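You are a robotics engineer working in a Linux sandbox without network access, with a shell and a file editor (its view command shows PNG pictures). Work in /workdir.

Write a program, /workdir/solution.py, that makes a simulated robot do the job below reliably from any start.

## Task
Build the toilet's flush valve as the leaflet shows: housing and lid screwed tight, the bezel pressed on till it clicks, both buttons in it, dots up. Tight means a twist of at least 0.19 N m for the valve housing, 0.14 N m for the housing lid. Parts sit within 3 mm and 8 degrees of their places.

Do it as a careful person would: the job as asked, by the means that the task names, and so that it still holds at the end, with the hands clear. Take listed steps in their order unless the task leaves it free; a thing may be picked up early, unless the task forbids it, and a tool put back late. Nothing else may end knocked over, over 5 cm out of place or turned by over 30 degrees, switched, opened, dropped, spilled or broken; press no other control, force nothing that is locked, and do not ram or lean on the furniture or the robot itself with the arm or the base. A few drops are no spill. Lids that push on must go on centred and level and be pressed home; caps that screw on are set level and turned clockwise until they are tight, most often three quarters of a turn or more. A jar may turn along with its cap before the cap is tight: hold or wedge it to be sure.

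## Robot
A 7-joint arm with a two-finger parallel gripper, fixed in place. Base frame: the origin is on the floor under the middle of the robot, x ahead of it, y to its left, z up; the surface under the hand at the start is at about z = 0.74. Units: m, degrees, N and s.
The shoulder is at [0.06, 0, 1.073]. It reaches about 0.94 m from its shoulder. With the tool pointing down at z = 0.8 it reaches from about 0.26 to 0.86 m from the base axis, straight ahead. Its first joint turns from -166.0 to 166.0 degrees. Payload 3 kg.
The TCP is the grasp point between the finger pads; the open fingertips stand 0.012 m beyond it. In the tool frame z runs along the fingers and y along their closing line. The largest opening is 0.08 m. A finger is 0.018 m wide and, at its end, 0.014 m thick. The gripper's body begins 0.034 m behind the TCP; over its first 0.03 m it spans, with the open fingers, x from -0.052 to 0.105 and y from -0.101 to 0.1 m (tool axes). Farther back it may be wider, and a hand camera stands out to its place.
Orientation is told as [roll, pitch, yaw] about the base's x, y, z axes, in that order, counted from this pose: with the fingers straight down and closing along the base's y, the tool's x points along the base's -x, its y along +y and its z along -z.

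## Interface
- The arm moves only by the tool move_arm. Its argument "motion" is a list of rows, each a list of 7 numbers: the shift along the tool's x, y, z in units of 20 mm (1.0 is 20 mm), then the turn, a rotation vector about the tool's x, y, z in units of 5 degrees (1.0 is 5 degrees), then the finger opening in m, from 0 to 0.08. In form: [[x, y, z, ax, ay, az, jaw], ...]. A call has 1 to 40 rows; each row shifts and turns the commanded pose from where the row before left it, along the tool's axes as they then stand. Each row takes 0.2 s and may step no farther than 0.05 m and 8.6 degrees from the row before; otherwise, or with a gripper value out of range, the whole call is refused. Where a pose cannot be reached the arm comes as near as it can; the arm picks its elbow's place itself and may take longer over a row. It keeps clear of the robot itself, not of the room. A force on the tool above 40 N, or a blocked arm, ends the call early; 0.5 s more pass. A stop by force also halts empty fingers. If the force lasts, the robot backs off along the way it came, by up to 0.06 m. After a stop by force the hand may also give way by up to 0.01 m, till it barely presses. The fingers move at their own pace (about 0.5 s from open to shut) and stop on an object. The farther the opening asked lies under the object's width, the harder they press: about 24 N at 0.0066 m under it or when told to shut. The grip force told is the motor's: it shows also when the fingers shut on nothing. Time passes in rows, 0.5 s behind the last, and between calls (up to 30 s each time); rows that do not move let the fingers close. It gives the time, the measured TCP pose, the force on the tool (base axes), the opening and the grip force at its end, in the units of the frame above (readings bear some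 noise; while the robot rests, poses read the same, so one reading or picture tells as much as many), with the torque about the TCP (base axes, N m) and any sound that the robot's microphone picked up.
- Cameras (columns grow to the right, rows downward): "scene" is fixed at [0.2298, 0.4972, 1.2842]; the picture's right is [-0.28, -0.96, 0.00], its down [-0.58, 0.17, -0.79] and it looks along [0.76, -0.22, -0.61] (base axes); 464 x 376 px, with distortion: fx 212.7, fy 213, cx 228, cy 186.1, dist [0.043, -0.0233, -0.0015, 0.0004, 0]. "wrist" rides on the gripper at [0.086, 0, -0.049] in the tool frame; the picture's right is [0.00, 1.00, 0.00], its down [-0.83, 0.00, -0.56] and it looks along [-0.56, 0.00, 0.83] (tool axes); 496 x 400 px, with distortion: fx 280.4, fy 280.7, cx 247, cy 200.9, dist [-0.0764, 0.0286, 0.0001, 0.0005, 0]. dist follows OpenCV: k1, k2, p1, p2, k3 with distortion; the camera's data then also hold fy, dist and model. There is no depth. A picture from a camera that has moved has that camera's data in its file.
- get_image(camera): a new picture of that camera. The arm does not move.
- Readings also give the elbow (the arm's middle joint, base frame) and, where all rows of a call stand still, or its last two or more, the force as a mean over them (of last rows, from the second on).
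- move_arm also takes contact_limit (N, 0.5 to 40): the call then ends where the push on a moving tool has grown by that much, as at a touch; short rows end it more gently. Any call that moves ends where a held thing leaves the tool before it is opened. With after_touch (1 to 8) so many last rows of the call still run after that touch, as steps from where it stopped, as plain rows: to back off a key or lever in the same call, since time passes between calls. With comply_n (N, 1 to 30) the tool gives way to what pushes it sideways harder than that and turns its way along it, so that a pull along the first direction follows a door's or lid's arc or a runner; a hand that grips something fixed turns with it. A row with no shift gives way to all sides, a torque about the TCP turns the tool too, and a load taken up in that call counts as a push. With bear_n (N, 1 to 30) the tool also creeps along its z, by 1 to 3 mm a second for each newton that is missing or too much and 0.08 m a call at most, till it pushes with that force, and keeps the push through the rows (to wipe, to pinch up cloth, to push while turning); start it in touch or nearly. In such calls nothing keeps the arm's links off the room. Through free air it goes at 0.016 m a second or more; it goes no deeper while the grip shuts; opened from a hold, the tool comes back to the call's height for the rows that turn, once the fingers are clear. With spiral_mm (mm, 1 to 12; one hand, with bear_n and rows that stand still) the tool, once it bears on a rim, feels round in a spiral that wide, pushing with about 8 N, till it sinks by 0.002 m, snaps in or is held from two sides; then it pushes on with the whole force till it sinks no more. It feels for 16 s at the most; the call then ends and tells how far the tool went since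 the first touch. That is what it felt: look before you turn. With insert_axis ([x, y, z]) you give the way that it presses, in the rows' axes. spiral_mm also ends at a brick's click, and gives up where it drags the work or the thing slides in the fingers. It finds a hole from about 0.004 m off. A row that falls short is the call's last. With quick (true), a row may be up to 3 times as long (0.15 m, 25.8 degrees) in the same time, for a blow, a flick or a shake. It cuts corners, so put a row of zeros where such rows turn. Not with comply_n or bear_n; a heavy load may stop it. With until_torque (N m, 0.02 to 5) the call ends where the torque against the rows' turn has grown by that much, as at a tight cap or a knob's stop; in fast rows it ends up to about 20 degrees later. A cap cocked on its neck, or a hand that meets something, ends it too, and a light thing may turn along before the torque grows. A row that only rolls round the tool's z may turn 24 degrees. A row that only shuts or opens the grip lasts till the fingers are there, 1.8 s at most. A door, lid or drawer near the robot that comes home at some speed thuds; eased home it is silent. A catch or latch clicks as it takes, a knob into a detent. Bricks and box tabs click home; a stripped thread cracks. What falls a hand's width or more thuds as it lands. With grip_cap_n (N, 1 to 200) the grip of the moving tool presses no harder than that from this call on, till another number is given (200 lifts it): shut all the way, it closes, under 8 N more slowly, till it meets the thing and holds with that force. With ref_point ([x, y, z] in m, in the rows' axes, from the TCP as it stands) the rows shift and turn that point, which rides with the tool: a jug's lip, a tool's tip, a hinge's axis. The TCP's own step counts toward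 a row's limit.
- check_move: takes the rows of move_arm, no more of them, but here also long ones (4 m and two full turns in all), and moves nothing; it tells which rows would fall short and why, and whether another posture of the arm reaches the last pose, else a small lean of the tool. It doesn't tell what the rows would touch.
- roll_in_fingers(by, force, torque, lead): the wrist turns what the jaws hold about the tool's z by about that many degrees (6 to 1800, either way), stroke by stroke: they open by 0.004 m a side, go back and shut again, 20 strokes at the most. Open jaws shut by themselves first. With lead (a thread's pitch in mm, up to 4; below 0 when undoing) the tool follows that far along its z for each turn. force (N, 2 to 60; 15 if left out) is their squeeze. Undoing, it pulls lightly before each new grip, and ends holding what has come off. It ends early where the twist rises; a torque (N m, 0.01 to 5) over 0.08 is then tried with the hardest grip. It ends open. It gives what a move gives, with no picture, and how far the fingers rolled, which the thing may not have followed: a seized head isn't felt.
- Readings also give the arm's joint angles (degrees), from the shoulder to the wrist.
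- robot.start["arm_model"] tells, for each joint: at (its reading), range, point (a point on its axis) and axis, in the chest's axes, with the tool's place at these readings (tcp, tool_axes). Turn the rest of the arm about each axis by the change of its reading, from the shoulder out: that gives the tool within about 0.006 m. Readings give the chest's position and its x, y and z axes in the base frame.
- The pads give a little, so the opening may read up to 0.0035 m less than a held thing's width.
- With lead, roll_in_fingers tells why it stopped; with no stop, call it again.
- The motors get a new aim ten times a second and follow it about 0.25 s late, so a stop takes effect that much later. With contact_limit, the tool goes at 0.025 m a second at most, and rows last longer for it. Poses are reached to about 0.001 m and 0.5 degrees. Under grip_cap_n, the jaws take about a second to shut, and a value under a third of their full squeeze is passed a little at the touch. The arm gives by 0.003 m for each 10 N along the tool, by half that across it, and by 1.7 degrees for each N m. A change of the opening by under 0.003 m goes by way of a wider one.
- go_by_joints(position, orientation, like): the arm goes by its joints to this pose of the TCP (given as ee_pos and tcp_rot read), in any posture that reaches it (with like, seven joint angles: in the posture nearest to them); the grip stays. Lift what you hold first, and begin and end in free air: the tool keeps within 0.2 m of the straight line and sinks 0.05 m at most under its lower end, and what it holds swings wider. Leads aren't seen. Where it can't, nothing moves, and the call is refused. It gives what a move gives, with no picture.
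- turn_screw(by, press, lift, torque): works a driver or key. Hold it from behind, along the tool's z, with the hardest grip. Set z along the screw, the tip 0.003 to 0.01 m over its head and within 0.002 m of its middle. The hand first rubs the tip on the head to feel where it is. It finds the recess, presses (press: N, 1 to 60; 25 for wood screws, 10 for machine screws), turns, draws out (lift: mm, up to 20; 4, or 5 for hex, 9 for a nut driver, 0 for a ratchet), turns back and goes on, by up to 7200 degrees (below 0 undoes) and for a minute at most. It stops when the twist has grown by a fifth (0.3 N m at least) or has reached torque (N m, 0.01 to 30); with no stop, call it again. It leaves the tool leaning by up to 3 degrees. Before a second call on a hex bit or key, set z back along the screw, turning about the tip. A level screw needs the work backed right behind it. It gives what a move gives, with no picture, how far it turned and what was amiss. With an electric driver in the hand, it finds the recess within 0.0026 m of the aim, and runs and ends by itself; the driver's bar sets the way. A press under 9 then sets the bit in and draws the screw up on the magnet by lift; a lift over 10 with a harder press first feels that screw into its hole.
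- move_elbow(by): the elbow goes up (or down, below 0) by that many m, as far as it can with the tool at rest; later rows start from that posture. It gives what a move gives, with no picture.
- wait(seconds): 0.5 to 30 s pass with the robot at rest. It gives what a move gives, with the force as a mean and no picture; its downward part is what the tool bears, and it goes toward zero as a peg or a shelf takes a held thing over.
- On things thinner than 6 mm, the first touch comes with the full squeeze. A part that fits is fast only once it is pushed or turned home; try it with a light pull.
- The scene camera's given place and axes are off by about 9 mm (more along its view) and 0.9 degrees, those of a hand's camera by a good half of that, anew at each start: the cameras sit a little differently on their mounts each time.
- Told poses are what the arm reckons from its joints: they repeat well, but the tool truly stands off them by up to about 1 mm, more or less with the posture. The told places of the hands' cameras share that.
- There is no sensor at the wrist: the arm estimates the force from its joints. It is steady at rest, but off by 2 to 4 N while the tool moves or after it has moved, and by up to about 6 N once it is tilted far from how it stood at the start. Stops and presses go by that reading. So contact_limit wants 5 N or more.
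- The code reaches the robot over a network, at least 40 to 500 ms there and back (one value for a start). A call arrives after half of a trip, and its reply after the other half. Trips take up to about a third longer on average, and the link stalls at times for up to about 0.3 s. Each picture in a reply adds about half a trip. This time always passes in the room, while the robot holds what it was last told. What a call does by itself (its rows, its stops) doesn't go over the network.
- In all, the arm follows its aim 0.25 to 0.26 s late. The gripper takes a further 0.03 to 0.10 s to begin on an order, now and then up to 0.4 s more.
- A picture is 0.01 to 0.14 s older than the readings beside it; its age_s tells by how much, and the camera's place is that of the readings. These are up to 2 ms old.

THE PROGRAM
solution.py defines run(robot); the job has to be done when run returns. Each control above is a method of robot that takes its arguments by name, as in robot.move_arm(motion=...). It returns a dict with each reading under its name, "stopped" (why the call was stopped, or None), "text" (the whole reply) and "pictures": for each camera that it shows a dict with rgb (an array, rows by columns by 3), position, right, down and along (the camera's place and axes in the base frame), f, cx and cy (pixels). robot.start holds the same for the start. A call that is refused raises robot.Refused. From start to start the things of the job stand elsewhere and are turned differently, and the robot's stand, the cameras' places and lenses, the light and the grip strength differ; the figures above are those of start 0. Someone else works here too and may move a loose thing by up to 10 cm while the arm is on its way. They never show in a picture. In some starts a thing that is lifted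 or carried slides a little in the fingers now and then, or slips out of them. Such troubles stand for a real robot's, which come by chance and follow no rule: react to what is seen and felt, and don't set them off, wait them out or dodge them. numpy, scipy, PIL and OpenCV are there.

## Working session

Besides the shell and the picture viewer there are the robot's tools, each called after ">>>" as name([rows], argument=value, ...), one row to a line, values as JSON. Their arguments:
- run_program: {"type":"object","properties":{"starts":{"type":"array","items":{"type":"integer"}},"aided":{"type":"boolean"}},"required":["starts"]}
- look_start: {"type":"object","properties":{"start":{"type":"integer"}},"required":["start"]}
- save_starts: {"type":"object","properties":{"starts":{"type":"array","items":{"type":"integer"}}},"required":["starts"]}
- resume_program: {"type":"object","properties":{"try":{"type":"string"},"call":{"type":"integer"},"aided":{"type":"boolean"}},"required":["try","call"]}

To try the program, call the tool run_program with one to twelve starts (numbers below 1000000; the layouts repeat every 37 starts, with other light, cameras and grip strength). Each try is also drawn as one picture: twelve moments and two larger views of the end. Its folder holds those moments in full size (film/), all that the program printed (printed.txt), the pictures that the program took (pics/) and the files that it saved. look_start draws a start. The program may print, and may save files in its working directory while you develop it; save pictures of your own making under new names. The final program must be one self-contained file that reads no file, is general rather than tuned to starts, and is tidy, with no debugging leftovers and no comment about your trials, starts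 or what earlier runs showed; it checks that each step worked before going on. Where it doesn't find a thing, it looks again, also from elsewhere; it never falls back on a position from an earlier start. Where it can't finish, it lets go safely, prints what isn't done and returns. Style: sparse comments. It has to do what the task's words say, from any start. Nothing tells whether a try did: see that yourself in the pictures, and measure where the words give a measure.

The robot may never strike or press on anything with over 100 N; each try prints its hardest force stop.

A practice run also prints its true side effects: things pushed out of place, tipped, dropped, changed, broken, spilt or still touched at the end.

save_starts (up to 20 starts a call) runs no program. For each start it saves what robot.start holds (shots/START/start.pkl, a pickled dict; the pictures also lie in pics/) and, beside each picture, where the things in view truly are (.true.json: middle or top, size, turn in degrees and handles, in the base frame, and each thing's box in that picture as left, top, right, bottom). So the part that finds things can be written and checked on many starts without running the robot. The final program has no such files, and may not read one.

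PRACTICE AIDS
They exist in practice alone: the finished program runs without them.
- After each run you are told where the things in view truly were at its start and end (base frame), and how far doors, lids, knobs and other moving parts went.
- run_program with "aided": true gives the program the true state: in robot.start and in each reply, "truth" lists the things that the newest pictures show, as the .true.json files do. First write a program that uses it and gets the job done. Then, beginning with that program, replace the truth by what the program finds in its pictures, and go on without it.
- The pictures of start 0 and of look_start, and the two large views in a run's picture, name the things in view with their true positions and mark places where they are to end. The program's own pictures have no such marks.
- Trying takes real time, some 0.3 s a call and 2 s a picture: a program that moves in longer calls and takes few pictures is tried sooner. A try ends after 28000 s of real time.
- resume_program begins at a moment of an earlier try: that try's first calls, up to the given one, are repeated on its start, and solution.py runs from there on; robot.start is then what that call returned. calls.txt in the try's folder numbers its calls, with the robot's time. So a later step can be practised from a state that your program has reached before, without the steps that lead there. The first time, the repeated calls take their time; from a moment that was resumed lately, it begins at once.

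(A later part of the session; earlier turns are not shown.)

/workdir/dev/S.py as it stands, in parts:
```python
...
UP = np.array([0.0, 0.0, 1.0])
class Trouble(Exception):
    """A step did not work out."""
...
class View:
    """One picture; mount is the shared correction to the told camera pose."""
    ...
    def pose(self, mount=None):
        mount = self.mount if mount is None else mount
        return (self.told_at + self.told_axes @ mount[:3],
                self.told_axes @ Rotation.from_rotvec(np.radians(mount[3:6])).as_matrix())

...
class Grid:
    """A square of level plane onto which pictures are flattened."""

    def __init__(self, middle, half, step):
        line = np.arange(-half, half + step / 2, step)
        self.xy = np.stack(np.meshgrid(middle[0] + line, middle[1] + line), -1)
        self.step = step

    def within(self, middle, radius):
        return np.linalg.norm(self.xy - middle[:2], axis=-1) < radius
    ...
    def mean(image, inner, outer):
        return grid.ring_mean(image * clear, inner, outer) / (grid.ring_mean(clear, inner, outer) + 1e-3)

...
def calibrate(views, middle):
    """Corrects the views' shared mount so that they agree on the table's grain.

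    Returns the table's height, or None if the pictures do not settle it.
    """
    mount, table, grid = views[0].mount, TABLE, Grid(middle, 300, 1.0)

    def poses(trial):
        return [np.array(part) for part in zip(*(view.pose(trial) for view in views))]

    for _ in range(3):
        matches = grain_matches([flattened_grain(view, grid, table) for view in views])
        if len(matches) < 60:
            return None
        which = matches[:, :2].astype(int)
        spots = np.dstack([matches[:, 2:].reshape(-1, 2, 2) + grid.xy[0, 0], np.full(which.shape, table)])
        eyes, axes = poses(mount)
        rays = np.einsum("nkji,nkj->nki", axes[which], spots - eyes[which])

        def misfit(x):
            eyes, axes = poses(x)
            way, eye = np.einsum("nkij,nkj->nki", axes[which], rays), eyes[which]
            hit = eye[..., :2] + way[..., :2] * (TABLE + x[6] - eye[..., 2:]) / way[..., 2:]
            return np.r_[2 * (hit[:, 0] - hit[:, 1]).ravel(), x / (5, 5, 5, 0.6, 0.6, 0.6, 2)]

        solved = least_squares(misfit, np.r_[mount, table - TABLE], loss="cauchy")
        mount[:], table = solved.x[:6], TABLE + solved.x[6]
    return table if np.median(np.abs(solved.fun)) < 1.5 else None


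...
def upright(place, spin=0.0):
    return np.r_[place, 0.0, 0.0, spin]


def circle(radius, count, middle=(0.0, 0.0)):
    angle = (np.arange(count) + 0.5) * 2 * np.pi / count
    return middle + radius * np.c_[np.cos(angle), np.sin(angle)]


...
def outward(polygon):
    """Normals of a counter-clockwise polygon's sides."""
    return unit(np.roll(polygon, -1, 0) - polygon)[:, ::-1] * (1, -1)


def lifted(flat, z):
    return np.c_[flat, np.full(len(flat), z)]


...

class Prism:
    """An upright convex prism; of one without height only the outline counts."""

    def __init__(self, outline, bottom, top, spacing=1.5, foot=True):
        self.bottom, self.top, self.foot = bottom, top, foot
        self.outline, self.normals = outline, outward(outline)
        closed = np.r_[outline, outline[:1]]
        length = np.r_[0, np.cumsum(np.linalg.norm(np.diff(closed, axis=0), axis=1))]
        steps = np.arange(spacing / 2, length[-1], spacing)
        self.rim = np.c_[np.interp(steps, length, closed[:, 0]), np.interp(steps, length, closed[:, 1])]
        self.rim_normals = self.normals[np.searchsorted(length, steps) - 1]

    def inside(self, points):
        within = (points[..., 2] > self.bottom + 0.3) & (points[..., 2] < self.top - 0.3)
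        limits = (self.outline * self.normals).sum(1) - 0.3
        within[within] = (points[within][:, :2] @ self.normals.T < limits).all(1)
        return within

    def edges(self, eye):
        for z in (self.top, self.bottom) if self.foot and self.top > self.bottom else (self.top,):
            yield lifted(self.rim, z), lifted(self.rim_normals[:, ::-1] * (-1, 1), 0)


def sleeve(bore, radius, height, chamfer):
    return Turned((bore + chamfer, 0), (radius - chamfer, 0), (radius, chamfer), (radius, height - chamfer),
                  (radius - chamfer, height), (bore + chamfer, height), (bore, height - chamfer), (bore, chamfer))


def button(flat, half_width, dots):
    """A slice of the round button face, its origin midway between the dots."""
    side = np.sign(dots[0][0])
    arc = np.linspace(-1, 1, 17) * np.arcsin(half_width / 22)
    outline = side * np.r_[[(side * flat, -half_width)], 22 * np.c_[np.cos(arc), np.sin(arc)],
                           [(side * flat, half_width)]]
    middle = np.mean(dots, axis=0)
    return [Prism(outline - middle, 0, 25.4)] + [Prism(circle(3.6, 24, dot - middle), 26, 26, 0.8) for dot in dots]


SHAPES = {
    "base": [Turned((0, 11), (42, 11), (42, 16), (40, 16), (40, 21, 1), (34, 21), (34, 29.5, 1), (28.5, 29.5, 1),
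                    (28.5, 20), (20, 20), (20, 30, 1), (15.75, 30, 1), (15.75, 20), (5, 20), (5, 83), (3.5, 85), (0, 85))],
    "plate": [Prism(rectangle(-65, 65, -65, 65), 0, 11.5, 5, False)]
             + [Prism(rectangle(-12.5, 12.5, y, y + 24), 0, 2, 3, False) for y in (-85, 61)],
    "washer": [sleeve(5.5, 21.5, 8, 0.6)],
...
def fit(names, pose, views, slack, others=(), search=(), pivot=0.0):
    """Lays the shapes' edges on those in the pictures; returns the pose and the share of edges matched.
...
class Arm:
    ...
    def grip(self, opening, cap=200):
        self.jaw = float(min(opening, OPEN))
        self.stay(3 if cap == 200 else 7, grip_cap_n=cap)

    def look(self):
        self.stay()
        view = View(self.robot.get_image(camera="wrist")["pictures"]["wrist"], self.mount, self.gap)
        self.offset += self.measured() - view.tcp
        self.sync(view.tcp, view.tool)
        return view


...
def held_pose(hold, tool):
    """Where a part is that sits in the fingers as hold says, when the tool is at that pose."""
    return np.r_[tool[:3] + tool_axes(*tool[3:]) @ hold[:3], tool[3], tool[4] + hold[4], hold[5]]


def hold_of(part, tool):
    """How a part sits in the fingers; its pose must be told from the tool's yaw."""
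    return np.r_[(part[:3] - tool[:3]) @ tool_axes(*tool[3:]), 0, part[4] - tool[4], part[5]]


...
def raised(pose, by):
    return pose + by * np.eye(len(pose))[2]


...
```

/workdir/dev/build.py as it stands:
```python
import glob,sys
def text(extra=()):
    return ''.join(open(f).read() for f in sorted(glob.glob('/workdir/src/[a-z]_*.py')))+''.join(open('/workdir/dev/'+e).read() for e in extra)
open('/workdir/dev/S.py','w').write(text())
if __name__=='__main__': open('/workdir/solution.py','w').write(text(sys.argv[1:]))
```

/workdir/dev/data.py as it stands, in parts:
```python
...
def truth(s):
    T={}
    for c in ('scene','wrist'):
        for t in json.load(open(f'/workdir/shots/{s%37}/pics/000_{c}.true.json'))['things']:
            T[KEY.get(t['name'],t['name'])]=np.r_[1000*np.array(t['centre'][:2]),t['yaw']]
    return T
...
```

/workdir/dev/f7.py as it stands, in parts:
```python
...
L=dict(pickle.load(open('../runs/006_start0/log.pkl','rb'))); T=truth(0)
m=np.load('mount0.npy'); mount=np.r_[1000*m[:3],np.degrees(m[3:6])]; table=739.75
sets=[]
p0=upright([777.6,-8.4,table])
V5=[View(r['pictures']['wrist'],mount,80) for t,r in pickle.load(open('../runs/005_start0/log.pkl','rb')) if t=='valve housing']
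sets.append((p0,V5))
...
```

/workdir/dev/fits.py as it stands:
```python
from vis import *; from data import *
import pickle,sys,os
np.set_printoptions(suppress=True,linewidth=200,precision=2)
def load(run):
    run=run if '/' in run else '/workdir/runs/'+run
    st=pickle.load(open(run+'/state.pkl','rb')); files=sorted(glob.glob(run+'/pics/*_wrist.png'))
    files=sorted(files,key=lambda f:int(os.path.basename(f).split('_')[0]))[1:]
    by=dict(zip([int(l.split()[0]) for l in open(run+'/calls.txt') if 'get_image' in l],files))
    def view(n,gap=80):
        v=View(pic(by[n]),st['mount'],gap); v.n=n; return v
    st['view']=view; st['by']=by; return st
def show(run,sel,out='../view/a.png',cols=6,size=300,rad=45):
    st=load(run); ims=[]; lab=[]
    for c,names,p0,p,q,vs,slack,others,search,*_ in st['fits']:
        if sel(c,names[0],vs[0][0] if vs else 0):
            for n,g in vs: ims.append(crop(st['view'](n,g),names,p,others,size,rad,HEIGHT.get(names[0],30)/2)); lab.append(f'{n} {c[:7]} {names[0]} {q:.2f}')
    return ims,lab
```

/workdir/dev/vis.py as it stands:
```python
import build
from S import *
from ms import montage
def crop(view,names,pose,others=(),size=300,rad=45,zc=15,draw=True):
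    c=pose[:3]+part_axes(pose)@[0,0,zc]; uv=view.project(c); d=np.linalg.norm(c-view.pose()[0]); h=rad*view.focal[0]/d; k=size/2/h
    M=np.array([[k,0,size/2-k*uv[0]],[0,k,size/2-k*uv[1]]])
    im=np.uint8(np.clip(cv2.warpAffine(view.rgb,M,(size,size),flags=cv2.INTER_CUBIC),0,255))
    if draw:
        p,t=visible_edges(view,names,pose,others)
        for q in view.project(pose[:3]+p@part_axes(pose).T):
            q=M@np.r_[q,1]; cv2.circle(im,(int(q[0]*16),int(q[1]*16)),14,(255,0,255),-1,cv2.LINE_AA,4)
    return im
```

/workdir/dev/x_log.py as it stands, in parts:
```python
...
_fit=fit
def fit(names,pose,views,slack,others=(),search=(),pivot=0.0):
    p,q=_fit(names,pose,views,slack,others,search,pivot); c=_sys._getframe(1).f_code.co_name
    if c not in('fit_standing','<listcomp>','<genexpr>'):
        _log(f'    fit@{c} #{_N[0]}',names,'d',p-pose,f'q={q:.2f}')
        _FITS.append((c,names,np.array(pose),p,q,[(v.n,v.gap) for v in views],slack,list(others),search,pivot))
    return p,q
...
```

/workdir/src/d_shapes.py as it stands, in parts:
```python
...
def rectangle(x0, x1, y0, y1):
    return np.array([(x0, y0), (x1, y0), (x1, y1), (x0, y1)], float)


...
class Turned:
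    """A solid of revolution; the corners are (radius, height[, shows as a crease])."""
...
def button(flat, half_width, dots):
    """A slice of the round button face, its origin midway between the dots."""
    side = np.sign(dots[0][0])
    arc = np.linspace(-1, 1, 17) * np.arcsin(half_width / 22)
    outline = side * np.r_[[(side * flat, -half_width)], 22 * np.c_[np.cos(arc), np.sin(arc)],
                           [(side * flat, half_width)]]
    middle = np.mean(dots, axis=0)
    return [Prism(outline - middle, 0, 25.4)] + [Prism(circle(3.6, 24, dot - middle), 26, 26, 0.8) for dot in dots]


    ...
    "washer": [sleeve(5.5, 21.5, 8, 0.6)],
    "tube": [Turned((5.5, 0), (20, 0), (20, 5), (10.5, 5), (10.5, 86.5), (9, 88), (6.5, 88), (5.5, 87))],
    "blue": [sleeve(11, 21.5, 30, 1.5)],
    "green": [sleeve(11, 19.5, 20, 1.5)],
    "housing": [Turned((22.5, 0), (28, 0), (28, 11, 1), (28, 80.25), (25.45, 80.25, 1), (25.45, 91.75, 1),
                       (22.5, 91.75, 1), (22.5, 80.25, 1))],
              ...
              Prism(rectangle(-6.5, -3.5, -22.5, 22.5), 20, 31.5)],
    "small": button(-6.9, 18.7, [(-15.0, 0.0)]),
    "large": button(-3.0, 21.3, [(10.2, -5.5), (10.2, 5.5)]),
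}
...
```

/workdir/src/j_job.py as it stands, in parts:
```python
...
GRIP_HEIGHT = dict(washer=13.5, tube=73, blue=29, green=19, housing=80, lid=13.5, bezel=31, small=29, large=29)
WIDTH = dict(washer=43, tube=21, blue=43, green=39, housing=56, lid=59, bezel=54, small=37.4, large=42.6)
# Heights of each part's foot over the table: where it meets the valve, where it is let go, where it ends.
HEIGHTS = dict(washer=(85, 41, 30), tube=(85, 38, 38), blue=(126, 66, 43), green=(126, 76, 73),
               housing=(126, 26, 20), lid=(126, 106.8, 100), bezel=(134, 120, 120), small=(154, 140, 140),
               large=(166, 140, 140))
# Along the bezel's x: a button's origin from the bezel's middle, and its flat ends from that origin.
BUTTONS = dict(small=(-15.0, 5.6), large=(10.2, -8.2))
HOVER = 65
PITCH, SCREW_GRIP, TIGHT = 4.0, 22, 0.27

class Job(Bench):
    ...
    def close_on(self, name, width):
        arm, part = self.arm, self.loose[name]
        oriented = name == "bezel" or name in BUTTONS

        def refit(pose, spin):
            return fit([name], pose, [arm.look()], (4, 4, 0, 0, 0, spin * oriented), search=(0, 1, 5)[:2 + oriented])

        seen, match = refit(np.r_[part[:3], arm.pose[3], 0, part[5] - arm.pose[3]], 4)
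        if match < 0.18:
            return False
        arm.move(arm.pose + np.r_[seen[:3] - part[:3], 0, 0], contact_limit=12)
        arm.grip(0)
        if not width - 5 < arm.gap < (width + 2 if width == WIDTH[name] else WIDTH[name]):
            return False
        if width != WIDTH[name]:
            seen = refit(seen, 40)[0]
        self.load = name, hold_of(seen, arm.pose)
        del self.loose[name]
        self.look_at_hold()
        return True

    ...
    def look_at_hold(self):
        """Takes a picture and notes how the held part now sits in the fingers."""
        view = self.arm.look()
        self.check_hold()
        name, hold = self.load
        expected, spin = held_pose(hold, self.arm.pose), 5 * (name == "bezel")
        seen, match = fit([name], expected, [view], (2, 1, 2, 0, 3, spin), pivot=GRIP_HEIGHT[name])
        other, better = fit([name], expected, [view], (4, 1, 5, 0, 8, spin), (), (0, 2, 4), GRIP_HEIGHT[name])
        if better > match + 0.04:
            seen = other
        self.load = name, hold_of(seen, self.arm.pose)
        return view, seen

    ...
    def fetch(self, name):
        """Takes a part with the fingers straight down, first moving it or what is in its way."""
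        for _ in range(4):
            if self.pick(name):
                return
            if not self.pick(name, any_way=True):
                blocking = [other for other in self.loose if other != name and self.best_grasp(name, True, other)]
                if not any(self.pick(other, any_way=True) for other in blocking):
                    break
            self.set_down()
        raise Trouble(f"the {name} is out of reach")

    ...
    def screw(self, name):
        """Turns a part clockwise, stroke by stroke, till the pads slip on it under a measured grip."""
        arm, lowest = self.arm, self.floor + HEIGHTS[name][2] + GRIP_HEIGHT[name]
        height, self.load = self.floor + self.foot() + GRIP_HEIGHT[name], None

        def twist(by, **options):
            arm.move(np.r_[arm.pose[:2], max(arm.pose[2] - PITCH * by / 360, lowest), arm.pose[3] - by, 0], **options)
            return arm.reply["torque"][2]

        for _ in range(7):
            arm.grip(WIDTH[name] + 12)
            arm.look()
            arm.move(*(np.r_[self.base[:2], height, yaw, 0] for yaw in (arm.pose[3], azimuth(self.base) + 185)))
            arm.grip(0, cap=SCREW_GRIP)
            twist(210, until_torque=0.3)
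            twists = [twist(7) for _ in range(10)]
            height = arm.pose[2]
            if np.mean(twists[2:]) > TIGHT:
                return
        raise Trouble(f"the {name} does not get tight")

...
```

View /workdir/view/a.png

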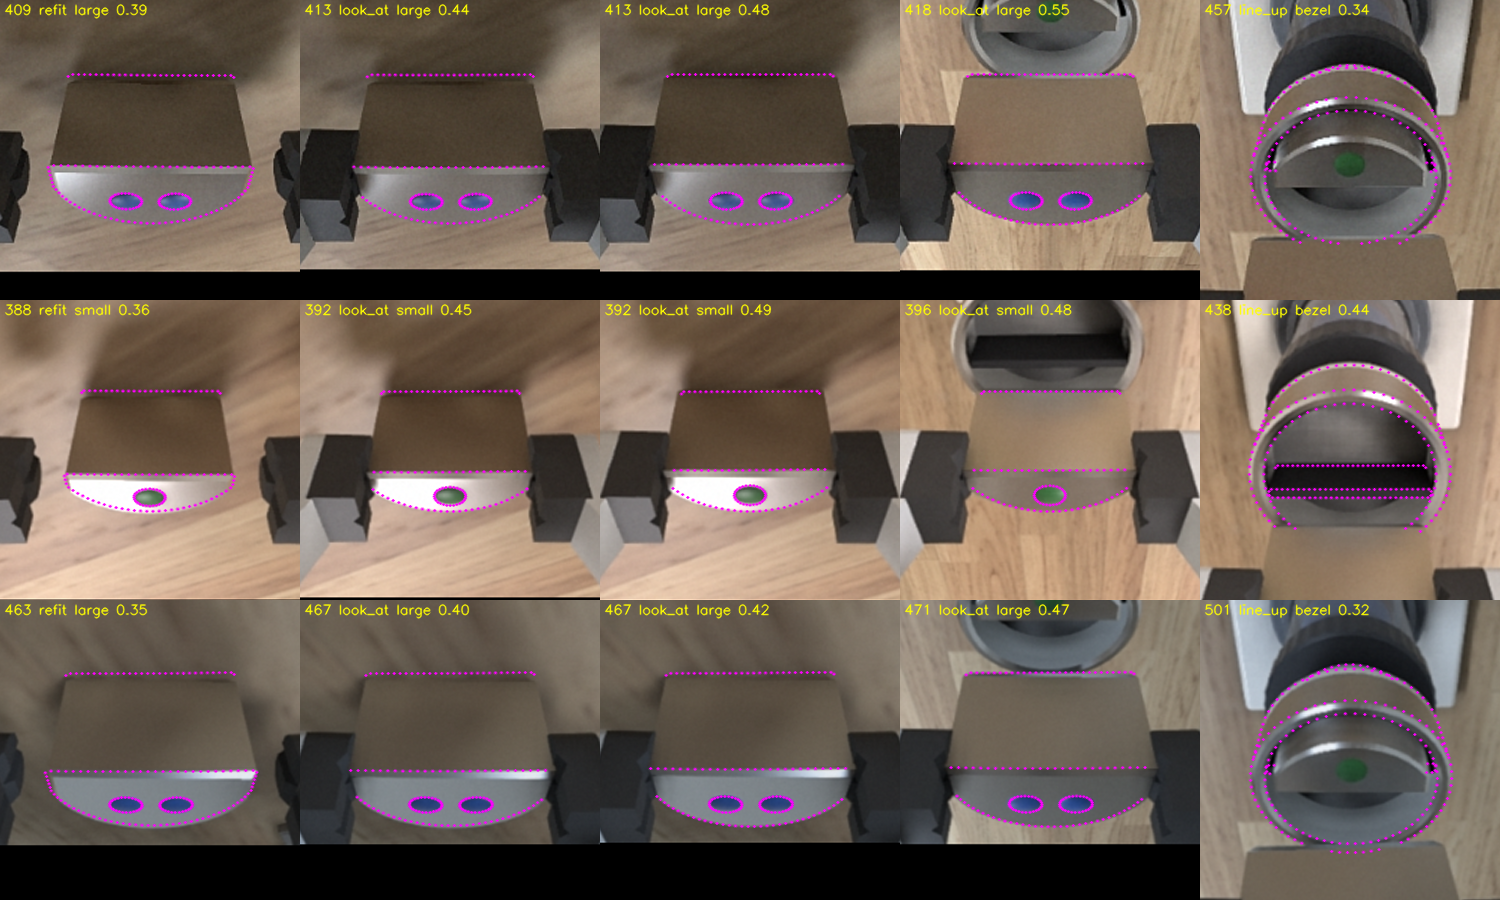

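```bash
cd /workdir; python3 - <<'E'
s=open('src/d_shapes.py').read()
a=s.index("class Prism:"); b=s.index("def sleeve")
s=s[:a]+'''class Prism:
    """An upright convex prism with chamfered ends; without height, a mere outline."""

    def __init__(self, outline, bottom, top, spacing=1.5, chamfer=0.0):
        self.bottom, self.top, self.chamfer = bottom, top, chamfer
        self.outline, self.normals = outline, outward(outline)
        closed = np.r_[outline, outline[:1]]
        length = np.r_[0, np.cumsum(np.linalg.norm(np.diff(closed, axis=0), axis=1))]
        steps = np.arange(spacing / 2, length[-1], spacing)
        self.rim = np.c_[np.interp(steps, length, closed[:, 0]), np.interp(steps, length, closed[:, 1])]
        self.rim_normals = self.normals[np.searchsorted(length, steps) - 1]

    def inside(self, points):
        within = (points[..., 2] > self.bottom + 0.3) & (points[..., 2] < self.top - 0.3 - self.chamfer)
        limits = (self.outline * self.normals).sum(1) - 0.3
        within[within] = (points[within][:, :2] @ self.normals.T < limits).all(1)
        return within

    def edges(self, eye):
        cut, tangents = self.chamfer, lifted(self.rim_normals[:, ::-1] * (-1, 1), 0)
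        facing = ((eye[:2] - self.rim) * self.rim_normals).sum(1)
        upper, lower = facing > self.top - eye[2], facing > eye[2] - self.bottom
        for inset, z, shown in ((0, self.top - cut, upper), (cut, self.top, ~upper),
                                (0, self.bottom + cut, (facing > 0) & ~lower), (cut, self.bottom, lower)):
            yield lifted(self.rim - inset * self.rim_normals, z)[shown], tangents[shown]
            if z == self.bottom == self.top and shown is not upper:
                return
        front = ((eye[:2] - self.outline) * self.normals).sum(1) > 0
        heights = np.arange(self.bottom + 2, self.top - 1, 1.2)
        for corner in self.outline[front != np.roll(front, 1)]:
            yield np.r_[corner, 0] + np.outer(heights, UP), np.tile(UP, (len(heights), 1))


'''+s[b:]
s=s.replace("""            if z == self.bottom == self.top and shown is not upper:
                return
""","")
s=s.replace("""        for inset, z, shown in ((0, self.top - cut, upper), (cut, self.top, ~upper),
                                (0, self.bottom + cut, (facing > 0) & ~lower), (cut, self.bottom, lower)):
""","""        rims = [(0, self.top - cut, upper), (cut, self.top, ~upper),
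                (0, self.bottom + cut, (facing > 0) & ~lower), (cut, self.bottom, lower)]
        for inset, z, shown in rims if self.top > self.bottom else rims[:2]:
""")
s=s.replace("0, 11.5, 5, False)","0, 11.5, 5)").replace("0, 2, 3, False)","2, 2, 3)")
s=s.replace("Prism(outline - middle, 0, 25.4)","Prism(outline - middle, 0, 26, chamfer=1)")
open('src/d_shapes.py','w').write(s)
E
cd dev; cat > tune.py <<'E'
from fits import *
import S
def sets(name,runs,callers=('refit',)):
    out=[]
    for r in runs:
        st=load(r); F=st['fits']; ns=sorted(st['by'])
        for c,names,p0,p,q,vs,slack,others,search,*_ in F:
            if names==[name] and c in callers and abs(vs[0][1]-0)>0:
                n,g=vs[0]; i=ns.index(n); V=[st['view'](n,g),st['view'](ns[i-1],g)]
                out.append((p,V))
    return out
def descend(x,make,score,steps=(0.4,0.2,0.1)):
    make(x); best=score().mean(); print('start',score().round(2),round(best,3))
    for st in steps:
      for rep in range(2):
        for k in range(len(x)):
            for d in (st,-st):
                y=x.copy(); y[k]+=d; make(y); q=score().mean()
                if q>best: x,best=y,q; break
    make(x); print(x,round(best,3),score().round(2),flush=True); return x
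if __name__=='__main__':
    runs=sorted(glob.glob('/workdir/runs/013_*'))
    L=pickle.load(open('../runs/005_start0/log.pkl','rb')); m=np.load('mount0.npy'); mount=np.r_[1000*m[:3],np.degrees(m[3:6])]
    for name,x0,side in (('small',[-6.9,18.7,22,26,1,3.6,26,0,-15],-1),('large',[-3,21.3,22,26,1,3.6,26,5.5,10.2],1)):
        D=sets(name,runs)
        D.append((upright(np.r_[truth(0)[name][:2]-(0.9,0),739.75],truth(0)[name][2]),[View(r['pictures']['wrist'],mount,80) for t,r in L if KEY.get(t)==name]))
        def make(x):
            flat,hw,R,h,c,dr,dz,dy,dx=x
            arc=np.linspace(-1,1,17)*np.arcsin(min(hw/R,1)); o=side*np.r_[[(side*flat,-hw)],R*np.c_[np.cos(arc),np.sin(arc)],[(side*flat,hw)]]
            SHAPES[name]=[Prism(o-(dx,0),0,h,chamfer=c)]+[Prism(circle(dr,24,(0,y)),dz,dz,0.8) for y in ((-dy,dy) if side>0 else (0,))]
        score=lambda:np.array([fit([name],p,V,(1,1,0,0,0,1))[1] for p,V in D])
        descend(np.array(x0,float),make,score)
        for p,V in D:
            p=fit([name],p,V,(1,1,0,0,0,1))[0]; print((fit([name],p,V[:1],(3,1,3,0,5,0),pivot=29)[0]-p)[[0,1,2,4]],end='')
        print()
E
time python3 tune.py; cd ../runs; grep -h "heard\|stopped\|reach" 013_*/log.txt | grep -v "stopped in row . *: the force\|snap" | sed 's/\[[^]]*\]//g' | cut -c1-220 | head -30; grep -h "seated" 013_*/printed.txt
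```

```text
start [0.39 0.32 0.36 0.42 0.36 0.22 0.4  0.33 0.29 0.4 ] 0.35
[ -7.4  18.5  22.5  26.7   1.8   3.6  26.    0.  -15. ] 0.442 [0.47 0.47 0.47 0.58 0.49 0.22 0.51 0.47 0.31 0.44]
[0.27 0.23 0.08 0.85][-0.18 -0.06  0.44 -0.82][-0.05  0.05 -0.14  0.69][ 0.16 -0.19  0.07  0.25][-0.01 -0.09  0.37 -0.44][ 0.03  0.04 -0.42  0.38][ 0.03  0.09 -0.27  0.84][-0.02 -0.08 -0.07  0.66][-0.05  0.38 -0.24  1.31][ 0.87  0.14 -0.77 -0.69]
start [0.33 0.33 0.31 0.31 0.37 0.34] 0.331
[-2.8 21.1 22.4 26.2  1.3  3.6 26.   5.5  9.7] 0.506 [0.48 0.51 0.48 0.52 0.61 0.43]
[-0.26  0.04  0.   -0.43][ 0.14  0.35 -0.24 -0.12][-0.04 -0.12  0.11  0.09][ 0.02  0.04 -0.01  0.16][ 0.01 -0.03  0.04 -0.07][ 0.85  0.11 -0.95 -0.4 ]
  #288 t=424 mv27 {'until_torque': 0.3}   F  Tz -0.01 gap 57.1 23.8 stopped in row 21: the torque grew by the amount asked; the commanded pose is now the measured one
  #262 t=393 mv27 {'until_torque': 0.3}   F  Tz 0.07 gap 54.8 20.1 stopped in row 2: the torque grew by the amount asked; the commanded pose is now the measured one
  #339 t=514 mv27 {'until_torque': 0.3}   F  Tz -0.08 gap 57.8 19.4 stopped in row 19: the torque grew by the amount asked; the commanded pose is now the measured one
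  #317 t=444 mv27 {'until_torque': 0.3}   F  Tz -0.14 gap 58.0 21.1 stopped in row 27: the torque grew by the amount asked; the commanded pose is now the measured one
  #118 t=196 mv15    F  Tz -0.18 gap 0.0 15.9 stopped in row 9: the held thing left the tool; the commanded pose is now the measured one
  #216 t=339 mv16 {'contact_limit': 12}   F  Tz 0.06 gap 54.8 20.9 stopped in row 16: the force on the tool changed by as much as was asked; the commanded pose now lies on the row's line, as far along as the tool got
  #254 t=409 mv27 {'until_torque': 0.3}   F  Tz -0.18 gap 54.8 21.3 stopped in row 2: the torque grew by the amount asked; the commanded pose is now the measured one
  #337 t=538 mv27 {'until_torque': 0.3}   F  Tz 0.03 gap 57.4 20.9 stopped in row 21: the torque grew by the amount asked; the commanded pose is now the measured one
  #183 t=267 mv16 {'contact_limit': 12}   F  Tz 0.07 gap 55.3 40.5 stopped in row 16: the force on the tool changed by as much as was asked; the commanded pose now lies on the row's line, as far along as the tool got
  #221 t=336 mv27 {'until_torque': 0.3}   F  Tz -0.12 gap 54.9 20.2 stopped in row 3: the torque grew by the amount asked; the commanded pose is now the measured one
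  #298 t=457 mv27 {'until_torque': 0.3}   F  Tz -0.18 gap 57.8 21.7 stopped in row 22: the torque grew by the amount asked; the commanded pose is now the measured one
  #217 t=312 mv16 {'contact_limit': 12}   F  Tz 0.33 gap 54.8 31.6 stopped in row 16: the force on the tool changed by as much as was asked; the commanded pose now lies on the row's line, as far along as the tool got
  #313 t=482 mv27 {'until_torque': 0.3}   F  Tz -0.06 gap 58.0 20.1 stopped in row 23: the torque grew by the amount asked; the commanded pose is now the measured one
real	0m31.172s
user	0m30.865s
sys	0m0.452s
```

```bash
cd /workdir; python3 - <<'E'
s=open('src/d_shapes.py').read()
s=s.replace("half_width / 22)","half_width / 22.4)").replace("22 * np.c_[np.cos(arc)","22.4 * np.c_[np.cos(arc)").replace("0, 26, chamfer=1)","0, 26.2, chamfer=1.4)")
s=s.replace("button(-6.9, 18.7, [(-15.0, 0.0)])","button(-7.3, 18.5, [(-14.9, 0.0)])").replace("button(-3.0, 21.3, [(10.2, -5.5), (10.2, 5.5)])","button(-2.7, 21.1, [(9.8, -5.5), (9.8, 5.5)])")
open('src/d_shapes.py','w').write(s)
s=open('src/j_job.py').read()
s=s.replace("small=(-15.0, 5.6), large=(10.2, -8.2)","small=(-14.9, 4.9), large=(9.8, -7.4)").replace("small=37.4, large=42.6","small=37, large=42.2")
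open('src/j_job.py','w').write(s)
E
cd dev; cat > tune2.py <<'E'
from tune import *
runs=sorted(glob.glob('/workdir/runs/013_*'))
def lifted_sets(name):
    out=[]
    for r in runs:
        st=load(r); got=False
        for c,names,p0,p,q,vs,*_ in st['fits']:
            if names==[name] and c=='look_at_hold' and p[2]>st['floor']+50 and not got: out.append((p,[st['view'](*vs[0])])); got=True
    return out
M={'tube':([20,5,10.5,86.5,9,6.5,87,0.5,88],lambda R,h,r,z1,r1,ri,z2,c,H:[Turned((5.5,0),(R-c,0),(R,c),(R,h-c),(R-c,h),(r,h),(r,z1),(r1,H),(ri,H),(5.5,z2))]),
'housing':([28,11,28,80.25,25.45,91.75,22.5,80.25,0],lambda R,h,R2,z,r,H,ri,zi,z0:[Turned((ri,z0),(R,z0),(R,h,1),(R2,z),(r,z,1),(r,H,1),(ri,H,1),(ri,zi,1))]),
'lid':([29.5,1,15,1,16.2,33,34,11,0.5],lambda R,c,h,c2,r,z,H,ri,c3:[Turned((26,0),(R-c,0),(R,c),(R,h),(R-c2,h+c2),(r,h+c2),(r,z,1),(r-1,H),(ri+c3,H),(ri,H-c3,1),(ri,12),(26,12))]),
'bezel':([20,16.5,27,32.8,23.2,32.6,31.5,20,0,33.8,-6.5,-3.5],lambda r,z,R,H,ri,Hi,hd,fl,z0,T,a,b:[Turned((16,z0),(r,z0),(r,16),(R,z),(R,H,1),(R-1,T),(ri+1,T),(ri,Hi,1),(ri,fl),(0,fl),(0,16),(16,16)),Prism(rectangle(a,b,-22.5,22.5),fl,hd)])}
name=sys.argv[1]; D=sets(name,runs); H=lifted_sets(name); sp=1*(name=='bezel'); gh=dict(tube=73,housing=80,lid=13.5,bezel=31)[name]
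def make(x): SHAPES[name]=M[name][1](*x)
score=lambda:np.array([fit([name],p,V,(1,1,0,0,0,sp))[1] for p,V in D]+[fit([name],p,V,(1,1,1,0,1,sp),pivot=gh)[1] for p,V in H])
print(name); descend(np.array(M[name][0],float),make,score,(0.6,0.25))
for p,V in D:
    p=fit([name],p,V,(1,1,0,0,0,sp))[0]; print((fit([name],p,V[:1],(3,1,3,0,5,0),pivot=gh)[0]-p)[[0,1,2,4]].round(1),end='')
print()
E
for n in tube housing lid bezel; do python3 tune2.py $n; done; cd ../runs; for s in 0 3 6; do for p in housing lid; do awk "/> screw $p/,/> inspect $p/" 013_start$s/log.txt | awk '/mv27/{printf "| "} /mv1 /{for(i=1;i<=NF;i++) if($i=="Tz") printf "%s ", $(i+1)}'; echo; done; done; grep -h "fit@inspect" 013_start{0,3,15}/log.txt | grep "lid\|bezel\|small\|large\|hous" | cut -c20-110
```

```text
tube
start [0.52 0.45 0.45 0.42 0.48 0.47 0.64 0.51 0.59 0.41 0.63 0.6 ] 0.514
[19.75  4.65 10.5  86.5   8.9   6.   87.85 -0.35 88.35] 0.581 [0.66 0.57 0.6  0.5  0.62 0.56 0.66 0.5  0.68 0.47 0.63 0.55]
[-0.1 -0.2 -0.   0.2][ 0.  -0.2 -0.1  0.4][-0.3 -0.2 -0.   0.3][-0.3 -0.7  0.   0.5][-0.2 -0.2 -0.2  0.5][-0.3 -0.1 -0.4  0.4]
housing
start [0.37 0.37 0.34 0.35 0.3  0.29 0.36 0.36 0.34 0.35 0.3  0.29 0.24 0.32 0.31] 0.326
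[27.4  12.45 29.7  80.5  25.45 91.5  22.5  80.25  0.25] 0.371 [0.39 0.36 0.37 0.36 0.33 0.31 0.44 0.37 0.41 0.42 0.36 0.35 0.3  0.4  0.41]
[ 0.  -0.   0.2 -0.2][-0.2 -0.4 -0.  -0.2][-0.   0.   0.1 -0.2][ 0.1  0.2 -0.1 -0.1][ 0.2 -0.1 -0.  -0.2][-0.1 -0.1 -0.2  0.5][-0.  -0.   0.2 -0.1][-0.4 -0.2  0.  -0.3][ 0.2  0.2 -0.  -0.2]
lid
start [0.47 0.44 0.48 0.41 0.47 0.48 0.44 0.47 0.41 0.57 0.52 0.64] 0.482
[29.5   0.65 14.65  1.6  15.95 32.65 33.65  9.9  -0.1 ] 0.579 [0.56 0.64 0.6  0.6  0.59 0.51 0.54 0.61 0.54 0.58 0.55 0.66]
[ 0.1  0.1  0.  -0. ][-0.  -0.   0.1 -0.1][0.1 0.  0.  0. ][ 0.1  0.  -0.  -0.3][ 0.1 -0.  -0.1  0.1][ 0.2  0.2  0.1 -0.1]
bezel
start [0.29 0.31 0.39 0.4  0.38 0.34 0.44 0.33 0.42 0.47 0.42 0.39 0.48 0.52] 0.4
[20.6  17.95 27.   32.8  23.2  32.6  31.5  18.3   0.25 33.8  -6.5  -3.75] 0.521 [0.46 0.45 0.5  0.43 0.48 0.44 0.53 0.41 0.59 0.59 0.59 0.51 0.69 0.61]
[-0.4 -0.6  0.4  0.3][ 0.1 -0.3  0.3  0. ][-0.  -0.   0.2 -0.1][ 0.4  0.  -0.1  0.9][-0.1 -0.1  0.2 -0. ][-0.1 -0.1  0.   0. ][-0.  -0.   0.1 -0. ][ 0.  -0.   0.3 -0. ]
| 0.23 0.07 0.04 0.04 0.02 0.16 0.08 0.15 0.07 0.06 | 0.01 0.04 0.09 0.25 0.23 0.36 0.28 0.74 0.65 0.42 
| | 0.02 0.08 0.04 0.13 0.01 -0.06 0.04 0.08 0.06 -0.05 | -0.04 0.05 0.07 0.11 0.04 -0.01 0.02 -0.01 0.18 0.08 | 0.89 0.73 0.25 0.84 0.8 0.81 1.17 0.59 0.42 0.5 
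| 0.1 0.1 -0.03 -0.03 0.03 0.0 -0.05 -0.02 0.07 0.09 | 0.0 0.1 -0.01 0.05 0.15 0.24 0.2 0.4 0.3 0.23 | 0.54 0.26 0.35 0.51 0.26 0.06 0.56 0.36 0.19 0.58 
| 0.01 -0.04 0.03 0.07 -0.03 0.06 0.04 -0.05 -0.04 -0.03 | -0.09 0.01 -0.06 -0.03 -0.06 -0.06 -0.09 -0.14 -0.14 -0.09 | 0.56 0.41 0.38 0.44 0.27 0.18 0.71 0.26 0.09 0.55 
| 0.1 0.07 0.1 0.06 0.05 0.06 0.15 0.1 -0.03 -0.01 | 0.12 0.07 0.15 0.14 0.16 0.15 0.32 0.47 0.5 0.48 
| -0.06 0.0 0.01 0.01 0.1 0.06 0.15 0.04 0.11 0.07 | 0.14 0.01 -0.16 0.04 -0.01 0.03 0.05 0.04 0.16 0.08 | 0.58 0.39 0.27 0.59 0.39 0.29 0.74 0.51 0.4 0.62 
9 ['housing'] d [ 0.19 -0.15  0.73  0.    0.    0.  ] q=0.53
6 ['lid'] d [0.33 0.01 0.63 0.   0.   0.  ] q=0.46
0 ['bezel'] d [ 0.   -0.03  1.19 -0.    0.   -0.5 ] q=0.39
0 ['small'] d [ 0.55  0.12 -1.17 -0.   -0.   -0.17] q=0.46
9 ['large'] d [ 0.72 -0.36 -0.27  0.    0.    3.19] q=0.33
9 ['housing'] d [ 0.16  0.26 -0.36 -0.    0.   -0.  ] q=0.52
6 ['lid'] d [0.13 0.19 0.19 0.   0.   0.  ] q=0.53
5 ['bezel'] d [-0.   -0.09  1.12  0.   -0.    0.53] q=0.42
2 ['small'] d [ 0.4   0.56 -1.49  0.    0.    3.36] q=0.41
2 ['large'] d [ 0.58  0.38 -1.95  0.   -0.    0.14] q=0.50
0 ['housing'] d [ 0.08 -0.07 -0.12 -0.   -0.   -0.  ] q=0.52
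7 ['lid'] d [0.14 0.07 0.17 0.   0.   0.  ] q=0.55
2 ['bezel'] d [-0.   -0.13  1.11  0.    0.    0.16] q=0.41
1 ['small'] d [ 0.03  0.4  -1.34  0.    0.    2.06] q=0.43
0 ['large'] d [ 0.63 -0.05 -1.29 -0.   -0.   -1.72] q=0.45
```

```bash
cd /workdir; python3 - <<'E'
s=open('src/d_shapes.py').read()
a=s.index('    "tube": [Turned('); b=s.index('    "blue": [')
s=s[:a]+'''    "tube": [Turned((6, 0), (20, 0), (20, 4.4), (10.5, 4.4), (10.5, 86.5), (8.9, 88.2), (6, 88.2))],
'''+s[b:]
a=s.index('    "housing": [Turned('); b=s.index('    "small": button')
s=s[:a]+'''    "housing": [Turned((22.5, 0), (27.4, 0), (27.4, 12), (28, 12), (28, 80.4), (25.5, 80.4, 1), (25.5, 91.6, 1),
                       (22.5, 91.6, 1), (22.5, 80.3, 1))],
    "lid": [Turned((26, 0), (28.8, 0), (29.5, 0.7), (29.5, 14.6), (27.9, 16.2), (16, 16.2), (16, 32.7, 1),
                   (15, 33.7), (10, 33.7, 1), (10, 12), (26, 12))],
    "bezel": [Turned((16, 0), (20.6, 0), (20.6, 16), (27, 18), (27, 32.8, 1), (26, 33.8), (24.2, 33.8),
                     (23.2, 32.6, 1), (23.2, 18.3), (0, 18.3), (0, 14), (16, 14)),
              Prism(rectangle(-6.5, -3.6, -22.5, 22.5), 18.3, 31.5)],
'''+s[b:]
open('src/d_shapes.py','w').write(s)
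s=open('src/j_job.py').read()
s=s.replace("bezel=(134, 120, 120), small=(154, 140, 140)","bezel=(134, 121, 121), small=(155, 139, 139)").replace("large=(166, 140, 140)","large=(165, 139, 139)")
a=s.index("        expected, spin = held_pose("); b=s.index("        self.load = name, hold_of(seen, self.arm.pose)\n        return view")
s=s[:a]+'''        expected, spin = held_pose(hold, self.arm.pose), 6 * (name == "bezel")
        seen, match = fit([name], expected, [view], (0.3, 0.3, 0.1, 0, 0.1, spin), pivot=GRIP_HEIGHT[name])
        slid, better = max((fit([name], raised(expected, -down), [view], (3, 1, 4, 0, 8, spin), (), scan, GRIP_HEIGHT[name])
                            for down, scan in ((0, ()), (2, (0, 2, 4)))), key=lambda found: found[1])
        if better > 1.2 * match + 0.03:
            seen = slid
        else:
            return view, expected + (0, 0, 0, 0, 0, seen[5] - expected[5])
'''+s[b:]
s=s.replace('''            return view, expected + (0, 0, 0, 0, 0, seen[5] - expected[5])
''','''            seen = np.r_[expected[:5], seen[5]]
''')
s=s.replace('''        if width != WIDTH[name]:
            seen = refit(seen, 40)[0]
        self.load = name, hold_of(seen, arm.pose)
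        del self.loose[name]
        self.look_at_hold()
''','''        view = arm.look()
        seen = np.r_[seen[:3], arm.pose[3], 0, seen[3] + seen[5] - arm.pose[3]]
        if width != WIDTH[name]:
            seen = refit(seen, 40)[0]
        seen = max((fit([name], seen, [view], (2, 2, 0.5, 0, 0, 3 * oriented), search=scan) for scan in ((), (0, 1))),
                   key=lambda found: found[1])[0]
        self.load = name, hold_of(seen, arm.pose)
        del self.loose[name]
''')
s=s.replace("PITCH, SCREW_GRIP, TIGHT = 4.0, 22, 0.27","PITCH, RUNNING_GRIP, TIGHTENING_GRIP, TIGHT = 4.0, 13, 22, 0.3")
a=s.index("            arm.grip(0, cap=SCREW_GRIP)"); b=s.index('        raise Trouble(f"the {name} does not get tight")')
s=s[:a]+'''            arm.grip(0, cap=RUNNING_GRIP)
            twist(210, until_torque=0.3)
            arm.grip(0, cap=TIGHTENING_GRIP)
            twists = [twist(6) for _ in range(4)]
            while 0.15 < np.mean(twists[-4:]) < TIGHT and len(twists) < 13:
                twists.append(twist(6))
            height = arm.pose[2]
            if np.mean(twists[-4:]) >= TIGHT:
                return
'''+s[b:]
s=s.replace("for _ in range(4):\n            view, seen = self.look_at_hold()","for _ in range(3):\n            view, seen = self.look_at_hold()")
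open('src/j_job.py','w').write(s)
s=open('dev/x_log.py').read()
s=s.replace("""    p,q=_fit(names,pose,views,slack,others,search,pivot); c=_sys._getframe(1).f_code.co_name
    if c not in('fit_standing','<listcomp>','<genexpr>'):""","""    p,q=_fit(names,pose,views,slack,others,search,pivot); f=_sys._getframe(1)
    while f.f_code.co_name[0]=='<': f=f.f_back
    c=f.f_code.co_name
    if c not in('fit_standing','survey','fit_lying'):""")
open('dev/x_log.py','w').write(s)
E
cd dev; python3 build.py x_log.py; awk '/#11[0-8] /,/> insert/' ../runs/013_start15/log.txt | cut -c1-150 | grep -v "fit@" | head -24
```

```text
  #111 t=177 mv1  [424.4 564.2 910.3] [ 0. -1. 77.] F [1. 0. 0.] Tz 0.06 gap 20.3 28.9 
  #112 t=181 mv9 {'contact_limit': 12} [424.6 564.7 852.5] [ 0. -1. 77.] F [ 1. -1.  6.] Tz 0.17 gap 20.3 29.4 
  #113 t=182 stay {'grip_cap_n': 200} [424.6 564.6 852.6] [ 0. -1. 77.] F [ 1. -0.  2.] Tz 0.15 gap 34.3 0.0 
  #114 t=184 mv3  [424.  564.4 902.2] [ 0. -1. 77.] F [-1. -0. -0.] Tz -0.09 gap 34.3 0.0 
> inspect tube 
  #115 t=185 mv3  [425.  565.6 902.3] [ 0. -0. 77.] F [ 1. -1.  1.] Tz -0.03 gap 34.3 0.0 
  #118 t=190 mv15  [424.9 565.5 901.9] [  0.   0. 177.] F [ 1. -0. -0.] Tz 0.15 gap 34.3 0.0 
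> add blue 
> pick blue 
  #121 t=192 stay {'grip_cap_n': 200} [424.9 565.5 902. ] [  0.   0. 177.] F [ 1. -0.  0.] Tz 0.2 gap 59.2 0.0 
  #122 t=196 mv15  [327.7 490.9 835.7] [ 0.  0. 82.] F [ 2. -1.  1.] Tz 0.03 gap 59.2 0.0 
> notice 
    noticed blue[327.4 490.6   0. ] bezel[210.9 539.2  79.1]
  #125 t=199 mv1  [326.2 489.6 825.2] [ 0.  0. 82.] F [1. 0. 0.] Tz 0.15 gap 59.2 0.0 
  #126 t=202 mv2 {'contact_limit': 12} [326.4 489.8 769.8] [ 0.  0. 82.] F [ 1. -1.  1.] Tz 0.17 gap 59.2 0.1 
  #129 t=203 mv1 {'contact_limit': 12} [326.3 491.5 770. ] [ 0.  0. 82.] F [ 1. -0.  1.] Tz 0.2 gap 59.2 0.0 
  #130 t=205 stay {'grip_cap_n': 200} [326.2 491.4 769.8] [ 0.  0. 81.] F [ 1. -2.  0.] Tz 0.2 gap 42.0 29.0 
  #133 t=207 mv2  [325.7 491.  790.1] [ 0.  0. 81.] F [-0. -1. -0.] Tz 0.08 gap 42.0 29.0 
> insert blue 
```

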